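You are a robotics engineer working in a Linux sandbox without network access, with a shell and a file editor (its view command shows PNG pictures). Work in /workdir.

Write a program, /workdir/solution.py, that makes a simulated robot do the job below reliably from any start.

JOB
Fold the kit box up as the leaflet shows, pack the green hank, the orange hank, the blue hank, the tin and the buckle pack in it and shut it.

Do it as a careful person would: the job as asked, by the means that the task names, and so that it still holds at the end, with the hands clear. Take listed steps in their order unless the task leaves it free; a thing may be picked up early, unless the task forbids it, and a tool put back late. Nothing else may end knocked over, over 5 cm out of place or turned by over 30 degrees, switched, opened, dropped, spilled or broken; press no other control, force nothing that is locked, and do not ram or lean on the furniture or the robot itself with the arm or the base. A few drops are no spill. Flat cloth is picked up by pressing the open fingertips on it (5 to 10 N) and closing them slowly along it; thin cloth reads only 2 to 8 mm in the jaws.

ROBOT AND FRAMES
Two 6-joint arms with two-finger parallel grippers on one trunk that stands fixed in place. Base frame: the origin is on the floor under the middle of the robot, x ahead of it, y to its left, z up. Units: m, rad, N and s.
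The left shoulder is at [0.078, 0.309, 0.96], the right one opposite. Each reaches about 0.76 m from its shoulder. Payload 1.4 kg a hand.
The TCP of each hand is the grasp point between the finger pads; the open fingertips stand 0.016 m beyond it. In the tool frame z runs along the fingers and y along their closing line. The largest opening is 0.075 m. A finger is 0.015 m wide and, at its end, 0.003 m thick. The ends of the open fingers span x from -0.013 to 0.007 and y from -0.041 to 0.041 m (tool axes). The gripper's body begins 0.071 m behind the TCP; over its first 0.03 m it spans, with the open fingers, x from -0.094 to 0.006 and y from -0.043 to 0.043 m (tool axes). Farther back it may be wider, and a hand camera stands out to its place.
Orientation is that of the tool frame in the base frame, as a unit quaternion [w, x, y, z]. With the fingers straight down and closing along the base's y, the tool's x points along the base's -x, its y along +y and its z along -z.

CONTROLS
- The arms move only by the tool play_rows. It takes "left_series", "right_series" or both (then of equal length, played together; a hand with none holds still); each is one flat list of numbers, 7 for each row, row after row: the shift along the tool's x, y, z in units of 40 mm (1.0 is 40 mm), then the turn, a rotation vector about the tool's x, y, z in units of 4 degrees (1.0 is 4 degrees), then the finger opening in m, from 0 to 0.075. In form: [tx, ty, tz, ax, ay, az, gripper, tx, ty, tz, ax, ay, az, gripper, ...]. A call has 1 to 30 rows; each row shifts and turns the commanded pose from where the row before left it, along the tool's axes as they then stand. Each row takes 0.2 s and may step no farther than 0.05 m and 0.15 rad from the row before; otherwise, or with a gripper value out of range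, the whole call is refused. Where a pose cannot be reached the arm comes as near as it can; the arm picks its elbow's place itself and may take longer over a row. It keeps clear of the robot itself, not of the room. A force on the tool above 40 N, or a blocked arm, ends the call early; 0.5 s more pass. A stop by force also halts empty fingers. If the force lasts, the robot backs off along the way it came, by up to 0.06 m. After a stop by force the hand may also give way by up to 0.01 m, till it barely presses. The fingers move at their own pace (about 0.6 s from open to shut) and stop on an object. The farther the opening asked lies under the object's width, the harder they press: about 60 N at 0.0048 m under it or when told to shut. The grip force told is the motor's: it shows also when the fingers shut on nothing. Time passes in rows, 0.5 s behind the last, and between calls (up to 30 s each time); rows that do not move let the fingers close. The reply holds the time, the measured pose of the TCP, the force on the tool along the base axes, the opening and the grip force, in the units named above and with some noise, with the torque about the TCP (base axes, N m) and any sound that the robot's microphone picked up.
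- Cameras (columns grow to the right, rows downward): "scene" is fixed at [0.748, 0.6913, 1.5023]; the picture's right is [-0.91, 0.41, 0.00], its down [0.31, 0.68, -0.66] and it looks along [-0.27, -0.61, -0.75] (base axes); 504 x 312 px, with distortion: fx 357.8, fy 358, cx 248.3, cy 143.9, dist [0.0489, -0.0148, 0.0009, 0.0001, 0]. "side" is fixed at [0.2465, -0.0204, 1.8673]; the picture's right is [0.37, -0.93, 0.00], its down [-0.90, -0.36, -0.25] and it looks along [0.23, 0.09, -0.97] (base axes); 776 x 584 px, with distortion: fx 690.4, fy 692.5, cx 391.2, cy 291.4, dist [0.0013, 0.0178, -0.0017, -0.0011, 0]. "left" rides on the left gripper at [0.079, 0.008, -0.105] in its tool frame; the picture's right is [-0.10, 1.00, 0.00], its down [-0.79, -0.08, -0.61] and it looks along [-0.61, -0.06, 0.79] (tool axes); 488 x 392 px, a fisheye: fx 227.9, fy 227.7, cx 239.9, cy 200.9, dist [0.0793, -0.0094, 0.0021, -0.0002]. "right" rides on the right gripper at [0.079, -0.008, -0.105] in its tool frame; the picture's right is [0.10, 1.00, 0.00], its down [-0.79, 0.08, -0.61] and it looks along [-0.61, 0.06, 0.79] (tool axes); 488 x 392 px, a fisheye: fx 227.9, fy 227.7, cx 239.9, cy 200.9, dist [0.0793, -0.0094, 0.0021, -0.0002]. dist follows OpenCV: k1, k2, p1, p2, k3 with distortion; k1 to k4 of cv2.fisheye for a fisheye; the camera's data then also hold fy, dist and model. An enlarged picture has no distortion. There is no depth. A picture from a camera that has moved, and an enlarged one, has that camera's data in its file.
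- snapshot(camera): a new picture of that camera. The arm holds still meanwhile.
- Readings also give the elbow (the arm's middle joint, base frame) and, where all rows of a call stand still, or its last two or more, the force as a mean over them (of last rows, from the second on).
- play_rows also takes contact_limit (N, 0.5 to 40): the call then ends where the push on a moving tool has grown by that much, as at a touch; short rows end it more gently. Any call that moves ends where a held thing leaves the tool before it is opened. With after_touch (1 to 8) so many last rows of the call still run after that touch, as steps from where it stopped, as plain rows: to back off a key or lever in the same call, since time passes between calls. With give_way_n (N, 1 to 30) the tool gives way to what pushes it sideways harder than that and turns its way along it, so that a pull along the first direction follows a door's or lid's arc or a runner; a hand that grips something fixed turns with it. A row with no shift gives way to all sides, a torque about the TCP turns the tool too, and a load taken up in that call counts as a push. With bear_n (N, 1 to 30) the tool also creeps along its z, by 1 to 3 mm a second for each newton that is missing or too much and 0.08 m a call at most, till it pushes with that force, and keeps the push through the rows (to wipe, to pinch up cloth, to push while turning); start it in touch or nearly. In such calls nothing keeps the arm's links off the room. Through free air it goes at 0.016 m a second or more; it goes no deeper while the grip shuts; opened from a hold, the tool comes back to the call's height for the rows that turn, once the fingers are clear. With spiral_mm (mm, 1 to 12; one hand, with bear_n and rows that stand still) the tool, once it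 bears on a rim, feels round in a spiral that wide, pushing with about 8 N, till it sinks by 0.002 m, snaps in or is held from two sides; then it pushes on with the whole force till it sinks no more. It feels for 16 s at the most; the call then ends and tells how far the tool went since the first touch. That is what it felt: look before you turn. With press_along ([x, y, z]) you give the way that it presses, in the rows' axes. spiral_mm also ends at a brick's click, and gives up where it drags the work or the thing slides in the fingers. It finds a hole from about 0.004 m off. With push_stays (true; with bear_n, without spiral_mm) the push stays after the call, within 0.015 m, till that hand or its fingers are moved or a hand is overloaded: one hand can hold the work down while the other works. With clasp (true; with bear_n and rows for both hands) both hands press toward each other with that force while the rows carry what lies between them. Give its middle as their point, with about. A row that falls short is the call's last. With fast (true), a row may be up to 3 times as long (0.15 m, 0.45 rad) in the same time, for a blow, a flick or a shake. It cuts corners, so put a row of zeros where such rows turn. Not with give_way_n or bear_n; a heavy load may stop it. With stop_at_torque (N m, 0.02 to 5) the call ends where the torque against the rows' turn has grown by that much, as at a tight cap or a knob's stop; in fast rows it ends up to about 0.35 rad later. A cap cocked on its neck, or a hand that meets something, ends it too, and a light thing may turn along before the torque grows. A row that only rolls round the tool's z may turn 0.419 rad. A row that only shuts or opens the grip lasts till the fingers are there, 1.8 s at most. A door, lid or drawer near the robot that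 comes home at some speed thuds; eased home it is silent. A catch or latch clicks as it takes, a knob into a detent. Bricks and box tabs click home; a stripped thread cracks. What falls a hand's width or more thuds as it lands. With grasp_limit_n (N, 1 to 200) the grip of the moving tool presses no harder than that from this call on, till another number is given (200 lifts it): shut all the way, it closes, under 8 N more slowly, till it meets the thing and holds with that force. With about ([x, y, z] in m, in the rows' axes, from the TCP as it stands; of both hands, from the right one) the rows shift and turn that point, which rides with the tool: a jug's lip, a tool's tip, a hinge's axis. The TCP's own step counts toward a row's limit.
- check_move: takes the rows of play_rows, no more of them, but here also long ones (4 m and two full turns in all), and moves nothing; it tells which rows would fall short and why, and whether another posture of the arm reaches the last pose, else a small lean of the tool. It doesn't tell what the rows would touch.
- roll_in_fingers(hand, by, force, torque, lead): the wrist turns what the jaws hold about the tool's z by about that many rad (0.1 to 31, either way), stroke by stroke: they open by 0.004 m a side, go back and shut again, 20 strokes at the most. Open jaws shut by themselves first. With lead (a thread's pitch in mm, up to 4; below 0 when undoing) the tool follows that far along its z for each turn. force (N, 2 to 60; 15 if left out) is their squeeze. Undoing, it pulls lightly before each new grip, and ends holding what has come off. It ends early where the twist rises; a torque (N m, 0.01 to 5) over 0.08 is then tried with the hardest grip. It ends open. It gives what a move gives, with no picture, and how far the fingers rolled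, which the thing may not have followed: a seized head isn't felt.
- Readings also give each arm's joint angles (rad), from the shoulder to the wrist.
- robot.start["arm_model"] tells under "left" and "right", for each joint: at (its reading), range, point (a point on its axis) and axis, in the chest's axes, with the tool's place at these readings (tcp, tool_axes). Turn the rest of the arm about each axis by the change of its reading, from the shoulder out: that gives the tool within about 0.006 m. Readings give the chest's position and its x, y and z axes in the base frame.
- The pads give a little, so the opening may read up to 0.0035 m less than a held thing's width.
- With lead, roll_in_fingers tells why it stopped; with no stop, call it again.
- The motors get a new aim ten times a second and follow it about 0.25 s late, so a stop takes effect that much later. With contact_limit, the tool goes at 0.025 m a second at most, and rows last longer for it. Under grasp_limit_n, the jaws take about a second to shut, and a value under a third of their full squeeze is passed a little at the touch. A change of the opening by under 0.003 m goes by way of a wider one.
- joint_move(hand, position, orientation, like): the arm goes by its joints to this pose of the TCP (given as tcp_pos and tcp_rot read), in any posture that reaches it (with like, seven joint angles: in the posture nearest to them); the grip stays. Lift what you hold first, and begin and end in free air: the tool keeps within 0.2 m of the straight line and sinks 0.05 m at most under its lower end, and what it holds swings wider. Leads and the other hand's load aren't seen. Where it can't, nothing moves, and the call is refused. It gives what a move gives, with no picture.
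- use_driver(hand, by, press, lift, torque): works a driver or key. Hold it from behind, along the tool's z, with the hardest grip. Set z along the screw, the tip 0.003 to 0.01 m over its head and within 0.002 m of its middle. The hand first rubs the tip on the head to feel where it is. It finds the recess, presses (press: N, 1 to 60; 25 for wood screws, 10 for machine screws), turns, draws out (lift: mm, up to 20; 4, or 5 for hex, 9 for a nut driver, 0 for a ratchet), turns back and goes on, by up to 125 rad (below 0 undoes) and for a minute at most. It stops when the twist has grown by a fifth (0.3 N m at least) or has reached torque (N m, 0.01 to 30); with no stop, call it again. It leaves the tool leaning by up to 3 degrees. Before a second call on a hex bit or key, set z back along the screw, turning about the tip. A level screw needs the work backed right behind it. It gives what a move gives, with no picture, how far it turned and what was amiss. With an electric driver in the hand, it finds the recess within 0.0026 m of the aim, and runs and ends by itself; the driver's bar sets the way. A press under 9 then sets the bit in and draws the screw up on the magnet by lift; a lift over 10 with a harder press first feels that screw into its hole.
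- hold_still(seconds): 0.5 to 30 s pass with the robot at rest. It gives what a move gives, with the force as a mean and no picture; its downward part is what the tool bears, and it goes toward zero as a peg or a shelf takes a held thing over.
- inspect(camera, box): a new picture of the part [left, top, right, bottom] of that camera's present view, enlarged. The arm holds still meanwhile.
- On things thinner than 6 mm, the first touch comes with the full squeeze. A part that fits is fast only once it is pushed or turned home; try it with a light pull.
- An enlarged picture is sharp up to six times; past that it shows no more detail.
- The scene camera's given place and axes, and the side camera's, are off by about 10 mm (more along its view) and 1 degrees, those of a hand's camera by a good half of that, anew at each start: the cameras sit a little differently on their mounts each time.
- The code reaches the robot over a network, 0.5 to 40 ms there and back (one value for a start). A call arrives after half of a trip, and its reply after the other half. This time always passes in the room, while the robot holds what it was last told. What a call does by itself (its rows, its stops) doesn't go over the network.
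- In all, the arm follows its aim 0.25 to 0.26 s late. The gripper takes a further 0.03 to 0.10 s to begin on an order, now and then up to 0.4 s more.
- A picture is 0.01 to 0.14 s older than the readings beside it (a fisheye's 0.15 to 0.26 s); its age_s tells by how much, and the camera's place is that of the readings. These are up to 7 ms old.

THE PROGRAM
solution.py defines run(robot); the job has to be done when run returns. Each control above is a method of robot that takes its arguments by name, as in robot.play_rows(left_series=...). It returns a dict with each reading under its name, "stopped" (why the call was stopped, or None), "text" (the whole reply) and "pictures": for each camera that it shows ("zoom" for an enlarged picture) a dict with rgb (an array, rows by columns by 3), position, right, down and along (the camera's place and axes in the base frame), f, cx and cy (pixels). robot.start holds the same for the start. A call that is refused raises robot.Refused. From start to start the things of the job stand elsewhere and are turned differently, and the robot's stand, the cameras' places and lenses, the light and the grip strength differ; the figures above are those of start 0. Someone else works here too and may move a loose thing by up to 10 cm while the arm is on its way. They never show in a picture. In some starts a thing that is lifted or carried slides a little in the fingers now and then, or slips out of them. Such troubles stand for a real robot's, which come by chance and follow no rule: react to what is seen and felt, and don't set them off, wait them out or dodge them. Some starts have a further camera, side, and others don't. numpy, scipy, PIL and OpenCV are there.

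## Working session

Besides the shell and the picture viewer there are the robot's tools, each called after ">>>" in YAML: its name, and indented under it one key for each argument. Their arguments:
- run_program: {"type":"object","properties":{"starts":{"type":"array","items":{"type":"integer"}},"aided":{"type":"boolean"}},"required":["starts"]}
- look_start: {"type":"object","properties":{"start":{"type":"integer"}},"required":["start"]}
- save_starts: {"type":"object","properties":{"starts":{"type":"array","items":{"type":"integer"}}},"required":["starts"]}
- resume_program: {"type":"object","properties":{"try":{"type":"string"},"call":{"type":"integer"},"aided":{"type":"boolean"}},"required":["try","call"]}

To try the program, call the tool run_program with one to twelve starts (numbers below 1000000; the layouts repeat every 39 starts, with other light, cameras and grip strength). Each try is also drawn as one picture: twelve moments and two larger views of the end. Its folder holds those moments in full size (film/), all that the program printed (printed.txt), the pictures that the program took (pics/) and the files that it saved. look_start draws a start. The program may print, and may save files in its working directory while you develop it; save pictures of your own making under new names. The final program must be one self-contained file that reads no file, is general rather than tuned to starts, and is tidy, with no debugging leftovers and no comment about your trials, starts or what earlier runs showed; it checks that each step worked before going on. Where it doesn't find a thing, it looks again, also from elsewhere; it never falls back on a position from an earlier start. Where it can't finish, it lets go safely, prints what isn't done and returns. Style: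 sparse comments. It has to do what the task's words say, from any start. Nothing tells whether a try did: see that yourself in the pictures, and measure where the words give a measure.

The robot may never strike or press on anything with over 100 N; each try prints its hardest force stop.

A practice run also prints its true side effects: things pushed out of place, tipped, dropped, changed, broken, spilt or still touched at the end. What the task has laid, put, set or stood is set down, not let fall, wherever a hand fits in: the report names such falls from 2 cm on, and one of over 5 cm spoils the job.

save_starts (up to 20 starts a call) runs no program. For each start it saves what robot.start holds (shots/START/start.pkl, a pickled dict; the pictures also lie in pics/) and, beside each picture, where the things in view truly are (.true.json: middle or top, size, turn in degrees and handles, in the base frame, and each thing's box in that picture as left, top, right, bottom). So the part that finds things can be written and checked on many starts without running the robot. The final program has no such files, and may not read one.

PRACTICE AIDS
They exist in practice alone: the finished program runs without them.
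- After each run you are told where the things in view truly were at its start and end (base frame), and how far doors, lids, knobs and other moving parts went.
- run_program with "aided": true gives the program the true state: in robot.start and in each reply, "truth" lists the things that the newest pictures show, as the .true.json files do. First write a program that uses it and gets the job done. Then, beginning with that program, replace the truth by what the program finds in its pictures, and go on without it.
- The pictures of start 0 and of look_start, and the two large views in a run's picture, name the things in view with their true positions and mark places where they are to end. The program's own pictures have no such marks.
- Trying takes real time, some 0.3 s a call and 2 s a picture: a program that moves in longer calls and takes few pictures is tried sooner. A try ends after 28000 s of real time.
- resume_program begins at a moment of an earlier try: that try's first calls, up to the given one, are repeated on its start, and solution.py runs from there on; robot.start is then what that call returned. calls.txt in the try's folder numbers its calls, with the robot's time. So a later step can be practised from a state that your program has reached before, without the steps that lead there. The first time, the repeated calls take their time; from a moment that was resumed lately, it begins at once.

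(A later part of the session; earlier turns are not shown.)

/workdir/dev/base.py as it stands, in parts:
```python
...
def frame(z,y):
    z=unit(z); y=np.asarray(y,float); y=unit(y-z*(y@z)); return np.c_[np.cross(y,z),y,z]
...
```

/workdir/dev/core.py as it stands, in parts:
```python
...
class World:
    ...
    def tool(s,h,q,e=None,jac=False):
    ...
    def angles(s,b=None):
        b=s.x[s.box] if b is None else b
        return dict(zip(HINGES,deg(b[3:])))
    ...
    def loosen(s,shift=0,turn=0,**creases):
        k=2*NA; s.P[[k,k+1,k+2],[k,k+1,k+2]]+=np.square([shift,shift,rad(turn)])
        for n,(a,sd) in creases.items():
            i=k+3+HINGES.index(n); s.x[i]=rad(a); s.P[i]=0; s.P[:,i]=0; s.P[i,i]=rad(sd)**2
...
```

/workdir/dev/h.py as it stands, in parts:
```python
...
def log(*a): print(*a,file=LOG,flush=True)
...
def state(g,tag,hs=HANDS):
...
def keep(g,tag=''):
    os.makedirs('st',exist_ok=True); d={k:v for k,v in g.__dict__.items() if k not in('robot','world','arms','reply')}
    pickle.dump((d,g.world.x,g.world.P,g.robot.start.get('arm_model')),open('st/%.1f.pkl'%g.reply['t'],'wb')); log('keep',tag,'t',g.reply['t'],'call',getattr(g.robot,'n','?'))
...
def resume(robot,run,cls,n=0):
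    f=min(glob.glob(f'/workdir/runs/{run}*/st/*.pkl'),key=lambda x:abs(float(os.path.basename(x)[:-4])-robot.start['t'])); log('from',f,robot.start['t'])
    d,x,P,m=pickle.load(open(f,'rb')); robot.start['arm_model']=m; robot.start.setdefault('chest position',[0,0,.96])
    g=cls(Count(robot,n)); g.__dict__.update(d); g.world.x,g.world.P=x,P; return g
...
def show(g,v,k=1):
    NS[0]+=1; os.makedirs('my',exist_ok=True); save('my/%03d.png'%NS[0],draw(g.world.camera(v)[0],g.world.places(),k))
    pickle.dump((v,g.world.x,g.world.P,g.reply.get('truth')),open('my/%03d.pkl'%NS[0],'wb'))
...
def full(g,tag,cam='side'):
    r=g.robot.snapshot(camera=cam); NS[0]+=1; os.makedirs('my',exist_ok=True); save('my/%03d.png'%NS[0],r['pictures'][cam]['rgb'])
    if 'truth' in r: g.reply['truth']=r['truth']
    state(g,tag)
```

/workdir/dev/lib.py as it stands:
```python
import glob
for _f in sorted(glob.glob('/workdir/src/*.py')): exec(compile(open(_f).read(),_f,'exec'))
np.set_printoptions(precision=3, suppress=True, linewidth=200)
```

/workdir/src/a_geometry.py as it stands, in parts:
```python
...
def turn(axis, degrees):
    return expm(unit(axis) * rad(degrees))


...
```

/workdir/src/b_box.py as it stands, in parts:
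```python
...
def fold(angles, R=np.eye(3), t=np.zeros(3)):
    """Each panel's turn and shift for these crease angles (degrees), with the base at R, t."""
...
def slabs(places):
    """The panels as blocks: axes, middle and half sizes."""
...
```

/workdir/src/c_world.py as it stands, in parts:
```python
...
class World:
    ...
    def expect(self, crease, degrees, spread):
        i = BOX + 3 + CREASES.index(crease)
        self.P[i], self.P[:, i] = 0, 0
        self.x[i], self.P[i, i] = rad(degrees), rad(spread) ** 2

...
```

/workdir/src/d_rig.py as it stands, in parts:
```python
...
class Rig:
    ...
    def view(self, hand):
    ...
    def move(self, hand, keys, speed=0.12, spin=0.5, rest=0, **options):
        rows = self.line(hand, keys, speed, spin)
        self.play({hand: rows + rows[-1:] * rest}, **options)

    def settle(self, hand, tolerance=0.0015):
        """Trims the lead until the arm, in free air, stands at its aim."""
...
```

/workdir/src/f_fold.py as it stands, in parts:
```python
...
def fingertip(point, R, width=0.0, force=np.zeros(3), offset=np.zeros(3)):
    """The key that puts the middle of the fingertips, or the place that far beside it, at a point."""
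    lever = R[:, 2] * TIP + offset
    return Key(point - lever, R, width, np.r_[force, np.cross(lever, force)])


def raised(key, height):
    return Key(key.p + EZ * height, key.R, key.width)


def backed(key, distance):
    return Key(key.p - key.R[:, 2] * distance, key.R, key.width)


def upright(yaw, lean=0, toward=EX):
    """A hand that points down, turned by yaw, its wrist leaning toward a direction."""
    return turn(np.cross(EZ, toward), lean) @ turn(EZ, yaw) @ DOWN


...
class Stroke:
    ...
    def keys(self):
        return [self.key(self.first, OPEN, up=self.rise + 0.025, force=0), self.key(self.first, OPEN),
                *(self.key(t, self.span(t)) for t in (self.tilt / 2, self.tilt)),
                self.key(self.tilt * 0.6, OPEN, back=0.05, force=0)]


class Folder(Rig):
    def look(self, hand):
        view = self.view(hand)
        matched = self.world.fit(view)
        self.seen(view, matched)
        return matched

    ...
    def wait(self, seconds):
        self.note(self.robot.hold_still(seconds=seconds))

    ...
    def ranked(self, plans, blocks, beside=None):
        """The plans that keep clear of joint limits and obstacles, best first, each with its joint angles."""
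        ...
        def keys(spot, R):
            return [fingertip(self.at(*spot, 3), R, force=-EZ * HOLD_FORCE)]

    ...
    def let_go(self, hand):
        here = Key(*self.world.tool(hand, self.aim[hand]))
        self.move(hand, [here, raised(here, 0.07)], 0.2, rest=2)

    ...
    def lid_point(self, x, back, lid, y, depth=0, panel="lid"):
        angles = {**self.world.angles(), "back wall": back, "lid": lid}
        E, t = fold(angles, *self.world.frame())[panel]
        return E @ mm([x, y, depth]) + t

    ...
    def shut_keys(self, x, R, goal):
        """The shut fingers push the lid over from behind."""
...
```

```bash
cd /workdir; cat dev/h.py; cat solution.py; cat dev/dry.py; cat dev/lg.sh; cat dev/last.py; ls dev
```

```text
# development harness: logging, checkpoints
import sys,os,pickle,glob,time
exec(open('/workdir/dev/lib.py').read())
LOG=open('log.txt','a') if 'runs' in os.getcwd() else sys.stdout
def log(*a): print(*a,file=LOG,flush=True)
def save(path,rgb): cv2.imwrite(path,np.ascontiguousarray(rgb[...,::-1]))
def draw(c,places,k=1,col=(0,255,0)):
    im=cv2.resize(c['rgb'],None,fx=k,fy=k,interpolation=cv2.INTER_CUBIC)
    for n,(R,t) in places.items():
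        P=np.c_[PANELS[n].outline,np.full(len(PANELS[n].outline),CARD/2)]@R.T+t
        Q=np.concatenate([np.linspace(a,b,8) for a,b in zip(P,np.roll(P,-1,0))])
        u=(project(c,Q)+.5)*k-.5
        cv2.polylines(im,[np.round(u*16).clip(-1e6,1e6).astype(np.int32)],True,col,1,cv2.LINE_AA,4)
    return im
def truth(g):
    T=g.reply.get('truth') or []
    return {t['name'][8:]:round(t['now']) for t in T if 'now' in t and t['name'].startswith('kit') and abs(t['now'])>.6},[(*t['centre'][:2],t['yaw'],t['tilt']) for t in T if t['name']=='kit box']
f1=lambda v:' '.join('%.0f'%x for x in v)
def state(g,tag,hs=HANDS):
    R0,t0=g.world.frame(); out=['%.0f'%g.reply['t'],tag]; o=np.array([0,0,TIP])
    for h in hs:
        p,R=g.pose(h); a,B=g.world.tool(h,g.aim[h])
        out+=[h[0].upper(),'tip',f1(R0.T@(p+R@o-t0)*1e3),'| miss',f1(R0.T@(a+B@o-p-R@o)*1e3),'| F',f1(R0.T@np.array(g.reply[h+'_contact_force'])),'| w %.1f g %.0f'%(g.opening(h)*1e3,g.reply[h+'_grip_force'])]
    if os.path.exists('/workdir/JE'): out+=['je',deg(g.sent(hs[0])-g.q[hs[0]]).round(1)]
    out+=[l for l in g.reply['text'].split('\n') if not l.startswith(('left','right','chest','t:'))]
    if 'truth' in g.reply: out+=truth(g)
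    log(*out)
def keep(g,tag=''):
    os.makedirs('st',exist_ok=True); d={k:v for k,v in g.__dict__.items() if k not in('robot','world','arms','reply')}
    pickle.dump((d,g.world.x,g.world.P,g.robot.start.get('arm_model')),open('st/%.1f.pkl'%g.reply['t'],'wb')); log('keep',tag,'t',g.reply['t'],'call',getattr(g.robot,'n','?'))
class Count:
    def __init__(s,robot,n): s.robot=robot; s.start=robot.start; s.Refused=robot.Refused; s.n=n; s.t=robot.start['t']
    def __getattr__(s,name):
        f=getattr(s.robot,name)
        def call(**k):
            r=f(**k); s.n+=1; return r
        return call
def resume(robot,run,cls,n=0):
    f=min(glob.glob(f'/workdir/runs/{run}*/st/*.pkl'),key=lambda x:abs(float(os.path.basename(x)[:-4])-robot.start['t'])); log('from',f,robot.start['t'])
    d,x,P,m=pickle.load(open(f,'rb')); robot.start['arm_model']=m; robot.start.setdefault('chest position',[0,0,.96])
    g=cls(Count(robot,n)); g.__dict__.update(d); g.world.x,g.world.P=x,P; return g
NS=[0]
def show(g,v,k=1):
    NS[0]+=1; os.makedirs('my',exist_ok=True); save('my/%03d.png'%NS[0],draw(g.world.camera(v)[0],g.world.places(),k))
    pickle.dump((v,g.world.x,g.world.P,g.reply.get('truth')),open('my/%03d.pkl'%NS[0],'wb'))
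def peek(g,at,half=50,cam='side'):
    c=pickle.load(open('/workdir/shots/%d/start.pkl'%int(os.getcwd().split('start')[-1].split('_')[0]),'rb'))['pictures'][cam]; R0,t0=g.world.frame()
    u=project(c,R0@mm(at)+t0); H,W=c['rgb'].shape[:2]; hy=half*H/W; x=np.clip(u[0],half,W-half); y=np.clip(u[1],hy,H-hy)
    z=g.robot.inspect(camera=cam,box=[int(x-half),int(y-hy),int(x+half),int(y+hy)])['pictures']['zoom']
    NS[0]+=1; os.makedirs('my',exist_ok=True); save('my/%03d.png'%NS[0],z['rgb'])
class Dev(Folder):
    def seen(s,v,m): show(s,v); log('  look',NS[0],v['hand'],'%.2f'%m,{k:round(a) for k,a in s.world.angles().items() if abs(a)>1},s.world.x[BOX:BOX+3]*[1e3,1e3,57.3])
    def trace(s,tag,h,*a):
        if a and isinstance(a[0],Stroke): k=a[0]; log('  stroke',k.name,'flip',k.flip,'lean',k.lean,'tilt',k.tilt,'along',k.along,'pin %.1f shut %.1f'%(k.pin*1e3,k.shut*1e3))
        state(s,tag,[h] if h else HANDS)
def calib(g,b):
    w=g.world; w.x[BOX:BOX+3]=b
    for k,(p,yaw,pitch,roll) in enumerate([([.36,.2,.95],35,0,0),([.46,.17,.86],0,28,17),([.42,.16,.84],75,6,-17)]):
        g.go({h:Key(np.array(p)*[1,sg,1]+[0,.03,0],turn(EZ,-sg*yaw)@expm(rad([sg*roll,-pitch,0]))@DOWN,OPEN) for h,sg in zip(HANDS,(1,-1))})
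        for h in HANDS:
            v=g.view(h); w.see_fingertips(v); g.seen(v,w.fit(v))
def zoomhand(g,h,box=(150,120,330,260)):
    z=g.robot.inspect(camera=h,box=list(box))['pictures']['zoom']; NS[0]+=1; os.makedirs('my',exist_ok=True); save('my/%03d.png'%NS[0],z['rgb'])
def spy(g,h,c,at,half=40):
    R0,t0=g.world.frame(); u=project(c,R0@mm(at)+t0); x=np.clip(u[0],half,488-half); y=np.clip(u[1],half*.7,392-half*.7); zoomhand(g,h,[int(x-half),int(y-half*.7),int(x+half),int(y+half*.7)])
def bk(g,tip,z,y,w=0.,F=(0,0,0)):
    R0,t0=g.world.frame(); return fingertip(R0@mm(tip)+t0,R0@axes(np.array(z,float),np.array(y,float)),w,R0@np.array(F,float))
class Null:
    def __init__(s,r): s.start=r.start; s.Refused=r.Refused
    def __getattr__(s,n): return lambda **k:{**s.start,'stopped':None,'text':''}
def full(g,tag,cam='side'):
    r=g.robot.snapshot(camera=cam); NS[0]+=1; os.makedirs('my',exist_ok=True); save('my/%03d.png'%NS[0],r['pictures'][cam]['rgb'])
    if 'truth' in r: g.reply['truth']=r['truth']
    state(g,tag)
exec(open('/workdir/dev/h.py').read())
def run(robot):
    g=resume(robot,'060',Dev,353)
    try:
        o,h='right','left'
        R=np.array([[-0.866,-0.5,0],[-0.483,0.837,-0.259],[0.129,-0.224,-0.966]]); R=axes(R[:,2],R[:,1]); B=g.world.frame()[0]
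        def key(total,L,n=3,r=2,x=-30): return fingertip(g.lid_point(x,90,total-90,134.5+L,-3),R,0.,B@turn(EX,total)@[0,-r,n])
        g.move(h,[key(118,80),key(120,55),key(126,55)],.08,rest=8); full(g,'low','scene')
        k=Key(*g.world.tool(o,g.aim[o]),0.); b=backed(k,.075)
        g.move(o,[k,backed(k,.005)],.2,rest=2); full(g,'alone','scene')
        g.move(o,[b,Key(b.p+g.at(0,-110,10)-g.at(0,0,0),b.R,OPEN)],.2,rest=2); full(g,'away','scene'); show(g,g.view(o)); keep(g)
        for a in [(140,60,4),(150,75,4,1),(160,95,3,1),(170,110,3,1),(180,115,4,0),(180,115,12,0)]: g.move(h,[key(*a)],.08,rest=2); full(g,'push %d'%a[0],'scene'); show(g,g.view(o)); keep(g)
    except Trouble as e: log(e)
import sys,os
exec(open('/workdir/solution.py').read()); exec(open('/workdir/dev/mock.py').read())
os.makedirs('/tmp/dry',exist_ok=True); os.chdir('/tmp/dry')
World.fit=lambda *a,**k:100; World.see_fingertips=lambda *a:None; full=lambda g,t,*a:state(g,t); show=peek=spy=zoomhand=lambda *a,**k:None
if len(sys.argv)>2:
    def resume(robot,run,cls,n=0):
        d,x,P,mod=pickle.load(open(glob.glob(f'/workdir/runs/{run}*/st/{sys.argv[2]}.pkl')[0],'rb'))
        g=cls(Count(robot,n)); g.__dict__.update(d); g.world.x,g.world.P=x,P; robot.g=g
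        for h in HANDS: robot.pose[h]=g.arms[h].fk(g.sent(h))
        return g
m=Mock(int(sys.argv[1])); t=time.time(); run(m); print('t',m.t,'calls',m.n,'cpu',time.time()-t)
#!/bin/bash
# compact log of the last (or given) run; X = regex of creases to drop
d=$(ls -d /workdir/runs/$1* | tail -1); echo $d
grep -v "${V:-  look}" $d/log.txt | sed "s/'//g; s/right /R/g; s/left /L/g; s/front /f/g; s/back /b/g; s/[A-Za-z ]*: -\?1[,}] \?//g" | sed -E "s/[A-Za-z ]*(${X:-zzz}): -?[0-9]+,? ?//g" | cut -c1-${W:-250}
import sys,glob,os; sys.path.insert(0,'/workdir/dev')
from base import *
a=sys.argv[1:]; d=sorted(glob.glob('/workdir/runs/'+os.environ.get('R','')+'*'))[-1]; print(d)
if os.path.exists(d+'/log.txt') and not os.environ.get('Q'): print(open(d+'/log.txt').read()[-7000:])
f=sorted(glob.glob(d+'/my/*.png'))
if a: f=eval('f[%s]'%a[0])
if os.path.exists('/workdir/pics/a.png'): os.remove('/workdir/pics/a.png')
if f: sheet([cv2.imread(x)[...,::-1] for x in f],int(a[1]) if len(a)>1 else 4,'/workdir/pics/a.png',float(a[2]) if len(a)>2 else 1)
__pycache__
base.py
core.py
dry.py
exp.py
h.py
last.py
lg.sh
lib.py
mock.py
model.py
t1.py
t2.py
t3.py
t4.py
t5.py
t6.py
t7.py
```

```bash
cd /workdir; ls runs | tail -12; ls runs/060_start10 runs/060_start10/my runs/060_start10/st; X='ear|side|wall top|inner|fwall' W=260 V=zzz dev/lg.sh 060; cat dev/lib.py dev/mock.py
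```

```text
060_start10
061_start10
062_start10
063_start0
063_start1
063_start10
063_start2
063_start3
063_start4
064_start10
065_start10
066_start10
runs/060_start10:
K.pkl
calls.txt
film
film.png
log.txt
my
pics
printed.txt
solution.py
st

runs/060_start10/my:
001.pkl
001.png
002.pkl
002.png
003.pkl
003.png
004.png
005.png
006.pkl
006.png
007.png
008.png
009.png

runs/060_start10/st:
665.9.pkl
675.4.pkl
/workdir/runs/060_start10
from /workdir/runs/058_start10/st/643.3.pkl 643.3
0.6666666666666667 0.5 0.8999999999999999 R(array([[-0.444, -0.896, -0.031],
       [-0.812,  0.387,  0.437],
       [-0.38 ,  0.219, -0.899]]),) (-1, 1, -25) (-45, array([[-0.866, -0.5  , -0.   ],
       [-0.483,  0.837, -0.259],
       [ 0.129, -0.224, -0.966]]), 120)
  look 1 R0.96 {inner wall: 124, flap: 97,Lwing: 89,Rwing: 96} [407.954 -50.598   4.555]
  look 2 L0.87 {inner wall: 124, flap: 97,Lwing: 89,Rwing: 96} [408.74  -51.813   4.406]
  look 3 L0.92 {inner wall: 124, flap: 97,Lwing: 89,Rwing: 96} [408.514 -52.81    4.312]
655 hold L tip -100 256 62 | miss 2 -3 1 | F 0 0 2 | w 45.0 g 0 R tip -5 -23 2 | miss 6 2 1 | F 0 -1 21 | w 0.1 g 24 {inner wall: 92,Llid wing: 89,lid flap: 96,} [(0.422, -0.061, 3.0, 0)]
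660 pinch L tip -99 230 16 | miss 2 -2 2 | F 0 1 2 | w 2.1 g 23 R tip -5 -23 1 | miss 6 2 2 | F 1 -1 22 | w 0.1 g 24 {Llid wing: 90, inner wall: 92,lid flap: 96,} [(0.421, -0.06, 3.0, 0)]
663 up L tip -98 149 132 | miss 1 -9 4 | F -3 6 -6 | w 2.8 g 20 R tip -5 -23 2 | miss 6 2 1 | F -0 -1 21 | w 0.1 g 24 {Llid wing: 90, inner wall: 92,lid: -2, lid flap: 96,} [(0.421, -0.06, 3.0, 0)]
666 free L tip -97 210 138 | miss 0 -1 0 | F -1 -1 -2 | w 39.8 g 0 R tip -5 -23 1 | miss 6 2 2 | F 0 -1 21 | w 0.1 g 24 {inner wall: 92,Llid wing: 89,bwall: 15} [(0.421, -0.06, 3.0, 0)]
  look 6 L0.98 {inner wall: 125, bwall: 15,flap: 97,Lwing: 89,Rwing: 96} [409.487 -51.813   4.437]
keep free t 665.9 call 345
670 behind L tip -51 284 24 | miss 5 6 -3 | F 1 1 -1 | w 0.1 g 40 R tip -6 -24 2 | miss 6 2 2 | F -0 0 20 | w 0.1 g 24 {inner wall: 92,lid flap: 96,Llid wing: 89,} [(0.421, -0.06, 3.0, 0)]
673 push L tip -49 189 149 | miss 3 -0 -13 | F -0 6 4 | w 0.1 g 41 R tip -6 -24 1 | miss 6 2 2 | F -1 -1 22 | w 0.1 g 24 {inner wall: 92,lid flap: 96,lid: 13, Llid wing: 89,} [(0.421, -0.06, 3.0, 0)]
674 push L tip -48 75 164 | miss 2 11 -1 | F -7 6 -2 | w 0.1 g 41 R tip -6 -24 2 | miss 6 2 1 | F 1 1 20 | w 0.1 g 24 {inner wall: 92,lid flap: 96, lid: 21, Llid wing: 89,} [(0.421, -0.06, 3.0, 0)]
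675 push L tip -45 33 149 | miss 0 -1 2 | F -6 9 0 | w 0.1 g 41 R tip -6 -24 2 | miss 6 2 1 | F -0 -1 21 | w 0.1 g 24 {inner wall: 92,lid: 28, lid flap: 96, Llid wing: 89,} [(0.421, -0.06, 3.0, 0)]
keep  t 675.4 call 353
import glob
for _f in sorted(glob.glob('/workdir/src/*.py')): exec(compile(open(_f).read(),_f,'exec'))
np.set_printoptions(precision=3, suppress=True, linewidth=200)
class Mock:
    class Refused(Exception): pass
    def __init__(s,n):
        s.start=pickle.load(open(f'/workdir/shots/{n}/start.pkl','rb')); s.t=0; s.n=0
        s.arms={h:Arm(s.start['arm_model'][h],np.array(s.start['chest position'])) for h in HANDS}
        s.q={h:np.array(s.start[h+'_joint angles'])[JOINTS] for h in HANDS}; s.w={h:OPEN for h in HANDS}; s.pose={}; s.g=None; s.wid=None
        for h in HANDS:
            s.pose[h]=np.array(s.start[h+'_tcp_pos']),Rotation.from_quat(np.roll(s.start[h+'_tcp_rot'],-1)).as_matrix()
    def reply(s):
        r={'t':s.t,'stopped':None,'text':''}
        for h in HANDS:
            q=s.g.aim[h] if s.g else s.q[h]; p,R=s.arms[h].fk(q)
            r.update({h+'_tcp_pos':p,h+'_tcp_rot':np.roll(Rotation.from_matrix(R).as_quat(),1),h+'_joint angles':np.insert(q,2,0),h+'_width':s.wid(h) if s.wid else s.w[h],h+'_grip_force':0,h+'_contact_force':[0,0,0]})
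        return r
    def play_rows(s,**k):
        s.n+=1
        for h in HANDS:
            if h+'_series' not in k: continue
            rows=np.reshape(k[h+'_series'],(-1,7)); assert len(rows)<=30; f=3 if k.get('fast') else 1
            for r in rows:
                assert norm(r[:3])*.04<=.05*f and norm(r[3:6])*rad(4)<=.15*f and 0<=r[6]<=.075,r
                p,R=s.pose[h]; s.pose[h]=p+R@r[:3]*.04,R@expm(r[3:6]*rad(4)); s.w[h]=r[6]
                q,room=s.arms[h].ik(*s.pose[h]); s.q[h]=q[0]; L=s.arms[h].limits
                if (q<L[:,0]-.01).any() or (q>L[:,1]+.01).any(): print('LIMIT',h,q)
        s.t+=.5+.2*len(rows); return s.reply()
    def hold_still(s,seconds): s.t+=seconds; return s.reply()
    def snapshot(s,camera):
        c=dict(s.start['pictures'][camera]); c['rgb']=c['rgb']*0; return {**s.reply(),'pictures':{camera:c}}
    def check_move(s,**k): return {'text':'every row is in reach'}
    def joint_move(s,hand,position,orientation,like=None):
        s.pose[hand]=np.array(position),Rotation.from_quat(np.roll(orientation,-1)).as_matrix(); s.t+=1; return s.reply()
```

View /workdir/start0/pics/000_side.png

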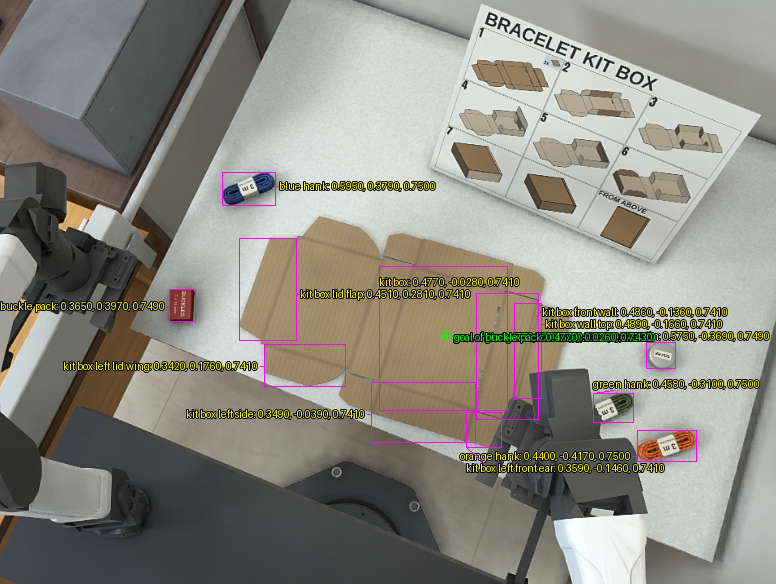

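```bash
cd /workdir; cat > solution.py <<'EOF'
exec(open('/workdir/dev/h.py').read())
def run(robot):
    g=resume(robot,'060',Dev,345)
    try:
        o,h='right','left'; w=g.world
        w.expect('wall top',87,1); w.expect('inner wall',92,1); w.expect('front wall',90,1)
        B=w.frame()[0]
        sweep=[]
        for total in range(100,181,10): sweep+=slabs({n:p for n,p in fold({**w.angles(),'back wall':90,'lid':total-90},*w.frame()).items() if n in('lid','flap','left wing','right wing')})
        def hk(x,R): return [fingertip(g.at(x,-78,57),R,force=B@[0,6,-18])]
        holds=[Plan(lean/40+abs(x)/200,o,partial(hk,x,B@upright(yaw,lean,turn(EZ,az)@-EY))) for x in(0,-45,45) for lean in(20,30) for az in(0,-35,35) for yaw in range(0,360,30)]
        def pk(x,R):
            ks=g.shut_keys(x,R,105)
            def key(total,L,n): return fingertip(g.lid_point(x,90,total-90,134.5+L,-3),R,0.,w.frame()[0]@turn(EX,total)@[0,-1,n])
            return ks+[key(120,100,3),key(135,92,3),key(150,85,3),key(160,80,3),key(170,80,3),key(180,80,3),key(180,80,12)]
        pushes=[Plan(lean/25+abs(x)/150,h,partial(pk,x,R)) for lean,R in STANCES for x in(0,-45,45)]
        blocks=g.blocks('back wall','lid','flap','left wing','right wing'); found=[]
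        for hold,Q in g.ranked(holds,blocks+sweep):
            p=next(g.ranked(pushes,blocks,Q),None)
            if p: found.append((hold.cost+p[0].cost,hold,p[0]))
            if len(found)==3: break
        c,hold,push=min(found,key=lambda e:e[0]); log(c,hold.keys.args,push.keys.args)
        k=Key(*w.tool(o,g.aim[o]),0.); g.move(o,[k,backed(k,.09)],.2,rest=2)
        g.go({o:raised(hold.keys()[0],.06),h:push.keys()[0]}); w.loosen(.003,1); g.look(o); g.look(h)
        pr=hold.keys()[0]; g.move(o,[raised(pr,.006),raised(pr,0)],.1,rest=1); g.settle(o); state(g,'touch'); g.move(o,[pr],rest=1); full(g,'hold','scene'); keep(g)
        ks=push.keys(); g.move(h,ks[1:3],.1)
        for i in range(3,len(ks)):
            g.move(h,[ks[i]],.08,rest=1); full(g,'push %d'%i,'scene')
            if i>=len(ks)-5: show(g,g.view(o)); keep(g)
        g.wait(4); g.let_go(h); full(g,'released','scene'); g.let_go(o); full(g,'free','scene')
    except Trouble as e: log(e)
EOF
python3 dev/dry.py 10 665.9
```

```text
1.05 (0, array([[-0.997, -0.067, -0.039],
       [-0.077,  0.863,  0.499],
       [ 0.   ,  0.5  , -0.866]])) (-45, array([[-0.866, -0.5  ,  0.   ],
       [-0.5  ,  0.866,  0.   ],
       [ 0.   ,  0.   , -1.   ]]))
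  look 0 right 100.00 {'front wall': 90, 'wall top': 87, 'inner wall': 92, 'back wall': 15, 'lid': -1, 'flap': 97, 'left side': 90, 'left front ear': 86, 'left back ear': 96, 'left wing': 89, 'right side': 90, 'right front ear': 87, 'right back ear': 94, 'right wing': 96} [409.487 -51.813   4.437]
  look 0 left 100.00 {'front wall': 90, 'wall top': 87, 'inner wall': 92, 'back wall': 15, 'lid': -1, 'flap': 97, 'left side': 90, 'left front ear': 86, 'left back ear': 96, 'left wing': 89, 'right side': 90, 'right front ear': 87, 'right back ear': 94, 'right wing': 96} [409.487 -51.813   4.437]
7 touch L tip -45 312 80 | miss -0 0 0 | F 0 0 0 | w 0.0 g 0 R tip 0 -78 57 | miss -0 0 -0 | F 0 0 0 | w 0.0 g 0 
8 hold L tip -45 312 80 | miss -0 0 0 | F 0 0 0 | w 0.0 g 0 R tip 0 -78 57 | miss -0 0 -0 | F 0 0 0 | w 0.0 g 0 
keep  t 8.2 call 351
11 push 3 L tip -45 243 102 | miss 0 -0 -0 | F 0 0 0 | w 0.0 g 0 R tip 0 -78 57 | miss -0 0 -0 | F 0 0 0 | w 0.0 g 0 
13 push 4 L tip -45 200 135 | miss -0 0 -0 | F 0 0 0 | w 0.0 g 0 R tip 0 -78 57 | miss -0 0 -0 | F 0 0 0 | w 0.0 g 0 
14 push 5 L tip -45 150 156 | miss -0 0 -0 | F 0 0 0 | w 0.0 g 0 R tip 0 -78 57 | miss -0 0 -0 | F 0 0 0 | w 0.0 g 0 
16 push 6 L tip -45 94 162 | miss 0 -0 0 | F 0 0 0 | w 0.0 g 0 R tip 0 -78 57 | miss -0 0 -0 | F 0 0 0 | w 0.0 g 0 
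17 push 7 L tip -45 59 158 | miss -0 -0 -0 | F 0 0 0 | w 0.0 g 0 R tip 0 -78 57 | miss -0 0 -0 | F 0 0 0 | w 0.0 g 0 
18 push 8 L tip -45 35 143 | miss 0 -0 0 | F 0 0 0 | w 0.0 g 0 R tip 0 -78 57 | miss -0 0 -0 | F 0 0 0 | w 0.0 g 0 
19 push 9 L tip -45 20 123 | miss -0 -0 0 | F 0 0 0 | w 0.0 g 0 R tip 0 -78 57 | miss -0 0 -0 | F 0 0 0 | w 0.0 g 0 
21 push 10 L tip -45 10 101 | miss 0 -0 0 | F 0 0 0 | w 0.0 g 0 R tip 0 -78 57 | miss -0 0 -0 | F 0 0 0 | w 0.0 g 0 
keep  t 20.500000000000004 call 361
21 push 11 L tip -45 8 86 | miss -0 -0 0 | F 0 0 0 | w 0.0 g 0 R tip 0 -78 57 | miss -0 0 -0 | F 0 0 0 | w 0.0 g 0 
keep  t 21.400000000000002 call 363
22 push 12 L tip -45 3 73 | miss 0 -0 0 | F 0 0 0 | w 0.0 g 0 R tip 0 -78 57 | miss -0 0 -0 | F 0 0 0 | w 0.0 g 0 
keep  t 22.3 call 365
23 push 13 L tip -45 2 59 | miss -0 -0 -0 | F 0 0 0 | w 0.0 g 0 R tip 0 -78 57 | miss -0 0 -0 | F 0 0 0 | w 0.0 g 0 
keep  t 23.2 call 367
24 push 14 L tip -45 2 59 | miss -0 -0 -0 | F 0 0 0 | w 0.0 g 0 R tip 0 -78 57 | miss -0 0 -0 | F 0 0 0 | w 0.0 g 0 
keep  t 24.3 call 369
30 released L tip -45 2 129 | miss 0 0 0 | F 0 0 0 | w 0.0 g 0 R tip 0 -78 57 | miss -0 0 -0 | F 0 0 0 | w 0.0 g 0 
33 free L tip -45 2 129 | miss 0 0 0 | F 0 0 0 | w 0.0 g 0 R tip -0 -78 127 | miss 0 -0 -0 | F 0 0 0 | w 0.0 g 0 
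t 32.7 calls 19 cpu 2.1573684215545654
```

>>> resume_program:
  try: "060_start10"
  call: 345
  aided: true

```text
start 10: the program ran to its end; ended at 705 s after 44 calls; force stops 0; side effects: kit lid is still touched; picture: runs/067_start10/film.png
truly, at the start (base frame, m): kit box middle [0.41, -0.068, 0.741], turned 4.0 degrees; green hank middle [0.61, -0.254, 0.75], turned 169.0 degrees; kit box inside top [0.41, -0.066, 0.743], turned 4.0 degrees; orange hank middle [0.394, -0.451, 0.75], turned 175.0 degrees; blue hank middle [0.473, 0.386, 0.75], turned 14.0 degrees; tin middle [0.353, -0.39, 0.749], turned 160.0 degrees; buckle pack middle [0.289, 0.377, 0.749], turned -29.0 degrees; cord end fuser plug middle [0.28, 0.553, 0.83], turned 180.0 degrees; kit box left front ear middle [0.29, -0.185, 0.741], turned to -0.0 degrees (shut 90.0, open 0.0); kit box inner wall middle [0.422, -0.235, 0.741], turned to -0.0 degrees (shut 90.0, open 0.0); kit box wall top middle [0.42, -0.206, 0.741], turned to -0.0 degrees (shut 90.0, open 0.0); top right parts cabinet drawer middle [0.495, 0.665, 0.904], slid to 0.0 (shut 0.0, open 0.125); kit box front wall middle [0.418, -0.176, 0.741], turned to -0.0 degrees (shut 90.0, open 0.0); middle right parts cabinet drawer middle [0.495, 0.665, 0.84], slid to 0.0 (shut 0.0, open 0.125); kit box left side middle [0.282, -0.078, 0.741], turned to 0.0 degrees (shut 90.0, open 0.0); cord end fuser cord middle [0.279, 0.641, 0.76]
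truly, at the end (base frame, m): kit box middle [0.421, -0.06, 0.741], turned 3.0 degrees; green hank middle [0.61, -0.254, 0.75], turned 169.0 degrees; kit box inside top [0.421, -0.058, 0.743], turned 3.0 degrees; orange hank middle [0.394, -0.451, 0.75], turned 175.0 degrees; blue hank middle [0.473, 0.386, 0.75], turned 14.0 degrees; tin middle [0.353, -0.39, 0.749], turned 160.0 degrees; buckle pack middle [0.289, 0.377, 0.749], turned -29.0 degrees; kit box lid flap middle [0.424, -0.099, 0.876], turned to 96.2 degrees (shut 90.0, open 0.0); kit box lid middle [0.419, -0.029, 0.844], turned to 56.7 degrees (shut 90.0, open 0.0); kit box left lid wing middle [0.323, -0.051, 0.831], turned to 89.2 degrees (shut 90.0, open 0.0); kit box wall top middle [0.426, -0.138, 0.795], turned to 87.1 degrees (shut 90.0, open 0.0); kit box inner wall middle [0.426, -0.134, 0.769], turned to 92.2 degrees (shut 90.0, open 0.0); kit box front wall middle [0.426, -0.141, 0.768], turned to 89.5 degrees (shut 90.0, open 0.0); kit box left side middle [0.319, -0.066, 0.768], turned to 89.1 degrees (shut 90.0, open 0.0); kit box left back ear middle [0.344, 0.01, 0.768], turned to 98.0 degrees (shut 90.0, open 0.0); kit box right lid wing middle [0.515, -0.039, 0.831], turned to 95.7 degrees (shut 90.0, open 0.0)
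truly, parts that move: kit box left front ear turns from 90 (shut) to 0 (open) degrees: -0 at the start, -0 to 89.6 on the way, 89.6 at the end; kit box inner wall turns from 90 (shut) to 0 (open) degrees: -0 at the start, -0 to 92.2 on the way, 92.2 at the end; kit box wall top turns from 90 (shut) to 0 (open) degrees: -0 at the start, -0 to 87.3 on the way, 87.1 at the end; top right parts cabinet drawer slides from 0 (shut) to 125 (open) mm: 0 at the start, 0 to 0 on the way, 0 at the end; kit box front wall turns from 90 (shut) to 0 (open) degrees: -0 at the start, -0 to 90.5 on the way, 89.5 at the end; middle right parts cabinet drawer slides from 0 (shut) to 125 (open) mm: 0 at the start, 0 to 0 on the way, 0 at the end; kit box left side turns from 90 (shut) to 0 (open) degrees: 0 at the start, 0 to 89.1 on the way, 89.1 at the end; kit box left lid wing turns from 90 (shut) to 0 (open) degrees: 89.2 at the start, 89.2 to 89.2 on the way, 89.2 at the end
```

```bash
cd /workdir; X='ear|side|wall top|inner wall|fwall' W=300 V=zzz dev/lg.sh; Q=1 python3 dev/last.py '2:' 5 0.8; ls runs/067*/my
```

```text
/workdir/runs/067_start10
from /workdir/runs/060_start10/st/665.9.pkl 666.0
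1.05 (0, array([[-0.997, -0.067, -0.039],
       [-0.077,  0.863,  0.499],
       [ 0.   ,  0.5  , -0.866]])) (-45, array([[-0.866, -0.5  ,  0.   ],
       [-0.5  ,  0.866,  0.   ],
       [ 0.   ,  0.   , -1.   ]]))
  look 1 R0.81 {bwall: 15,flap: 97,Lwing: 89,Rwing: 96} [408.203 -50.611   4.635]
  look 2 L0.97 {bwall: 15,flap: 97,Lwing: 89,Rwing: 96} [409.118 -52.206   4.487]
677 touch L tip -46 311 78 | miss 2 1 2 | F -0 1 1 | w 0.0 g 41 R tip -3 -77 56 | miss 3 -1 1 | F -9 -1 3 | w 0.0 g 24 {lid flap: 96, Llid wing: 89,Rlid wing: 96} [(0.421, -0.06, 3.0, 0)]
678 hold L tip -47 311 78 | miss 3 1 3 | F 1 0 2 | w 0.0 g 40 R tip -4 -76 53 | miss 4 -2 4 | F -3 -5 18 | w 0.0 g 24 {lid flap: 96, Llid wing: 89,} [(0.421, -0.06, 3.0, 0)]
keep  t 678.5 call 354
682 push 3 L tip -42 248 109 | miss -3 -5 -7 | F 0 4 0 | w 0.0 g 41 R tip -4 -76 53 | miss 4 -2 4 | F -3 -5 17 | w 0.0 g 24 {lid flap: 96, lid: 5, Llid wing: 89,Rlid wing: 96} [(0.421, -0.06, 3.0, 0)]
683 push 4 L tip -42 205 146 | miss -3 -5 -11 | F -5 7 4 | w 0.0 g 40 R tip -4 -76 53 | miss 4 -2 4 | F -2 -5 18 | w 0.0 g 24 {lid flap: 96, lid: 11, Llid wing: 89,Rlid wing: 96} [(0.421, -0.06, 3.0, 0)]
685 push 5 L tip -42 141 168 | miss -3 10 -13 | F -2 5 4 | w 0.0 g 41 R tip -4 -76 53 | miss 4 -2 4 | F -2 -5 17 | w 0.0 g 24 {lid flap: 96, lid: 31, Llid wing: 89,Rlid wing: 96} [(0.421, -0.06, 3.0, 0)]
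686 push 6 L tip -44 81 164 | miss -1 14 -2 | F -3 5 -2 | w 0.0 g 41 R tip -4 -76 53 | miss 4 -2 4 | F -3 -5 18 | w 0.0 g 24 {lid flap: 96, lid: 42, Llid wing: 89,Rlid wing: 96} [(0.421, -0.06, 3.0, 0)]
688 push 7 L tip -44 45 158 | miss -1 14 -0 | F -4 5 -1 | w 0.0 g 41 R tip -4 -76 53 | miss 4 -2 4 | F -3 -5 18 | w 0.0 g 24 {lid flap: 96, lid: 42, Llid wing: 89,Rlid wing: 96} [(0.421, -0.06, 3.0, 0)]
689 push 8 L tip -48 29 138 | miss 3 7 5 | F -5 6 -0 | w 0.0 g 40 R tip -4 -76 53 | miss 4 -2 4 | F -3 -4 17 | w 0.0 g 24 {lid: 40, lid flap: 96, Llid wing: 89,} [(0.421, -0.06, 3.0, 0)]
690 push 9 L tip -47 18 117 | miss 2 1 5 | F -5 8 0 | w 0.0 g 41 R tip -4 -76 53 | miss 4 -2 4 | F -3 -5 17 | w 0.0 g 24 {lid: 46, Llid wing: 89, lid flap: 96,bwall: 91} [(0.421, -0.06, 3.0, 0)]
691 push 10 L tip -48 10 98 | miss 3 1 3 | F -1 2 3 | w 0.0 g 41 R tip -4 -76 53 | miss 4 -2 4 | F -3 -5 18 | w 0.0 g 24 {lid flap: 96, lid: 60, Llid wing: 89,bwall: 91} [(0.421, -0.06, 3.0, 0)]
keep  t 691.4 call 372
692 push 11 L tip -48 9 80 | miss 3 -2 6 | F 1 -0 4 | w 0.0 g 41 R tip -4 -76 53 | miss 4 -2 4 | F -3 -6 17 | w 0.0 g 24 {lid flap: 96,lid: 71, Llid wing: 89,bwall: 91} [(0.421, -0.06, 3.0, 0)]
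keep  t 692.4 call 375
693 push 12 L tip -48 9 78 | miss 3 -6 -5 | F -3 4 7 | w 0.0 g 40 R tip -4 -76 53 | miss 4 -2 4 | F -3 -4 17 | w 0.0 g 24 {lid flap: 96,lid: 72, Llid wing: 89,bwall: 91} [(0.421, -0.06, 3.0, 0)]
keep  t 693.4 call 378
694 push 13 L tip -48 9 76 | miss 3 -7 -17 | F -1 3 12 | w 0.0 g 41 R tip -4 -76 53 | miss 4 -2 4 | F -2 -4 16 | w 0.0 g 24 {lid flap: 96,lid: 72, Llid wing: 89,bwall: 91} [(0.421, -0.06, 3.0, 0)]
keep  t 694.4 call 381
696 push 14 L tip -50 9 74 | miss 5 -7 -15 | F 2 0 21 | w 0.0 g 41 R tip -4 -76 53 | miss 4 -2 4 | F -3 -4 16 | w 0.0 g 23 {lid flap: 96,lid: 72, Llid wing: 89,bwall: 90} [(0.421, -0.06, 3.0, 0)]
keep  t 695.6 call 384
702 released L tip -44 4 134 | miss -2 -2 -6 | F 5 -4 2 | w 0.0 g 41 R tip -4 -75 53 | miss 4 -3 4 | F -2 -5 18 | w 0.0 g 24 {lid flap: 96, lid: 57, Llid wing: 89,Rlid wing: 96} [(0.421, -0.06, 3.0, 0)]
704 free L tip -44 3 134 | miss -1 -2 -5 | F 0 1 1 | w 0.0 g 41 R tip -3 -79 127 | miss 3 1 0 | F -2 0 -2 | w 0.0 g 24 {lid flap: 96, lid: 57, Llid wing: 89,Rlid wing: 96} [(0.421, -0.06, 3.0, 0)]
/workdir/runs/067_start10
001.pkl
001.png
002.pkl
002.png
003.png
004.png
005.png
006.png
007.png
008.png
009.png
010.png
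011.png
012.pkl
012.png
013.png
014.pkl
014.png
015.png
016.pkl
016.png
017.png
018.pkl
018.png
019.png
020.pkl
020.png
021.png
022.png
```

View /workdir/pics/a.png

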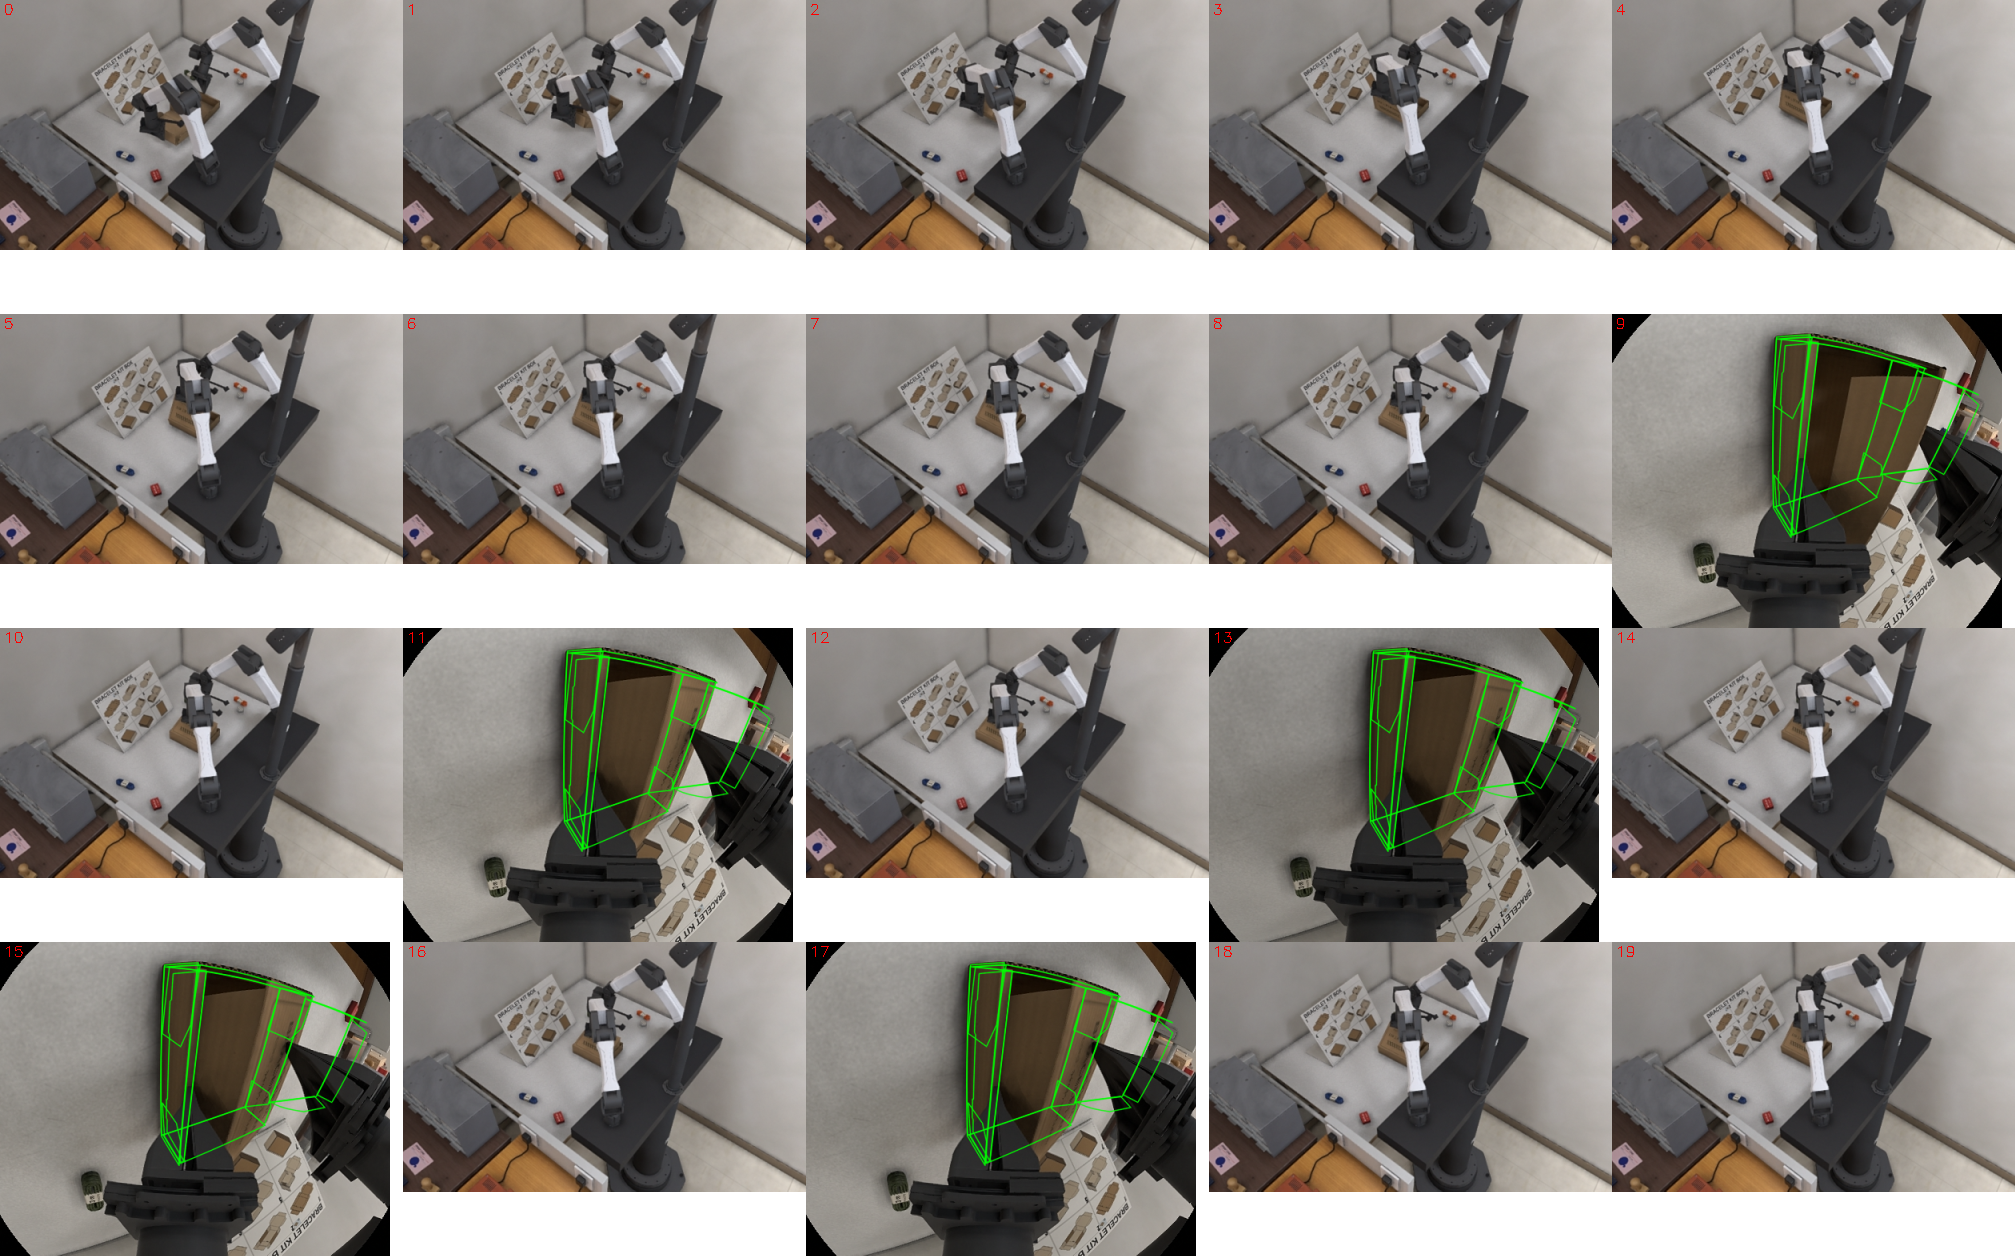

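```bash
cd /workdir; cat > solution.py <<'EOF'
exec(open('/workdir/dev/h.py').read())
def run(robot):
    g=resume(robot,'067',Dev,372)
    try:
        o,h='right','left'; w=g.world; B=w.frame()[0]
        Ro=w.tool(o,g.aim[o])[1]; R=w.tool(h,g.aim[h])[1]
        def key(total,L,n): return fingertip(g.lid_point(-45,90,total-90,134.5+L,-3),R,0.,B@turn(EX,total)@[0,-1,n])
        def fk(y,z,f=0): return fingertip(g.at(0,y,z),Ro,0.,B@[0,f,0])
        g.move(o,[fk(-78,57),fk(-84,70)],.1,rest=1); full(g,'off','scene'); show(g,g.view(o))
        g.move(h,[key(157,80,3)],rest=1); full(g,'157','scene'); show(g,g.view(o))
        g.move(o,[fk(-75,78),fk(-62,78,2)],.05,rest=2); full(g,'in','scene'); show(g,g.view(o)); keep(g)
        g.move(h,[key(170,80,3)],.05,rest=2); full(g,'170','scene'); show(g,g.view(o))
        g.move(o,[fk(-100,85),fk(-130,70)],.1,rest=1); full(g,'out','scene'); show(g,g.view(o)); keep(g)
        g.move(h,[key(180,95,3),key(180,95,14)],.05,rest=20); full(g,'pressed','scene'); show(g,g.view(o)); keep(g)
        for z in (5,20,50,100):
            g.move(h,[raised(key(180,95,0),z/1000)],.05,rest=3); full(g,'up %d'%z,'scene'); show(g,g.view(o))
    except Trouble as e: log(e)
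EOF
python3 dev/dry.py 10 691.4 | cut -c1-150
```

```text
2 off L tip -45 10 101 | miss -0 0 0 | F 0 0 0 | w 75.0 g 0 R tip -0 -84 70 | miss 0 0 -0 | F 0 0 0 | w 0.0 g 0 
3 157 L tip -45 10 90 | miss 0 -0 -0 | F 0 0 0 | w 0.0 g 0 R tip -0 -84 70 | miss 0 0 -0 | F 0 0 0 | w 0.0 g 0 
4 in L tip -45 10 90 | miss 0 -0 -0 | F 0 0 0 | w 0.0 g 0 R tip -0 -62 78 | miss -0 0 -0 | F 0 0 0 | w 0.0 g 0 
keep  t 4.300000000000001 call 378
6 170 L tip -45 3 73 | miss 0 0 0 | F 0 0 0 | w 0.0 g 0 R tip -0 -62 78 | miss -0 0 -0 | F 0 0 0 | w 0.0 g 0 
7 out L tip -45 3 73 | miss 0 0 0 | F 0 0 0 | w 0.0 g 0 R tip 0 -130 70 | miss 0 0 -0 | F 0 0 0 | w 0.0 g 0 
keep  t 7.1000000000000005 call 382
13 pressed L tip -45 -13 59 | miss 0 -0 -0 | F 0 0 0 | w 0.0 g 0 R tip 0 -130 70 | miss 0 0 -0 | F 0 0 0 | w 0.0 g 0 
keep  t 12.600000000000001 call 384
14 up 5 L tip -45 -14 64 | miss 0 0 0 | F 0 0 0 | w 0.0 g 0 R tip 0 -130 70 | miss 0 0 -0 | F 0 0 0 | w 0.0 g 0 
16 up 20 L tip -45 -13 79 | miss 0 -0 0 | F 0 0 0 | w 0.0 g 0 R tip 0 -130 70 | miss 0 0 -0 | F 0 0 0 | w 0.0 g 0 
18 up 50 L tip -45 -13 109 | miss -0 0 -0 | F 0 0 0 | w 0.0 g 0 R tip 0 -130 70 | miss 0 0 -0 | F 0 0 0 | w 0.0 g 0 
20 up 100 L tip -45 -13 159 | miss -0 0 0 | F 0 0 0 | w 0.0 g 0 R tip 0 -130 70 | miss 0 0 -0 | F 0 0 0 | w 0.0 g 0 
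t 19.6 calls 10 cpu 0.08982634544372559
```

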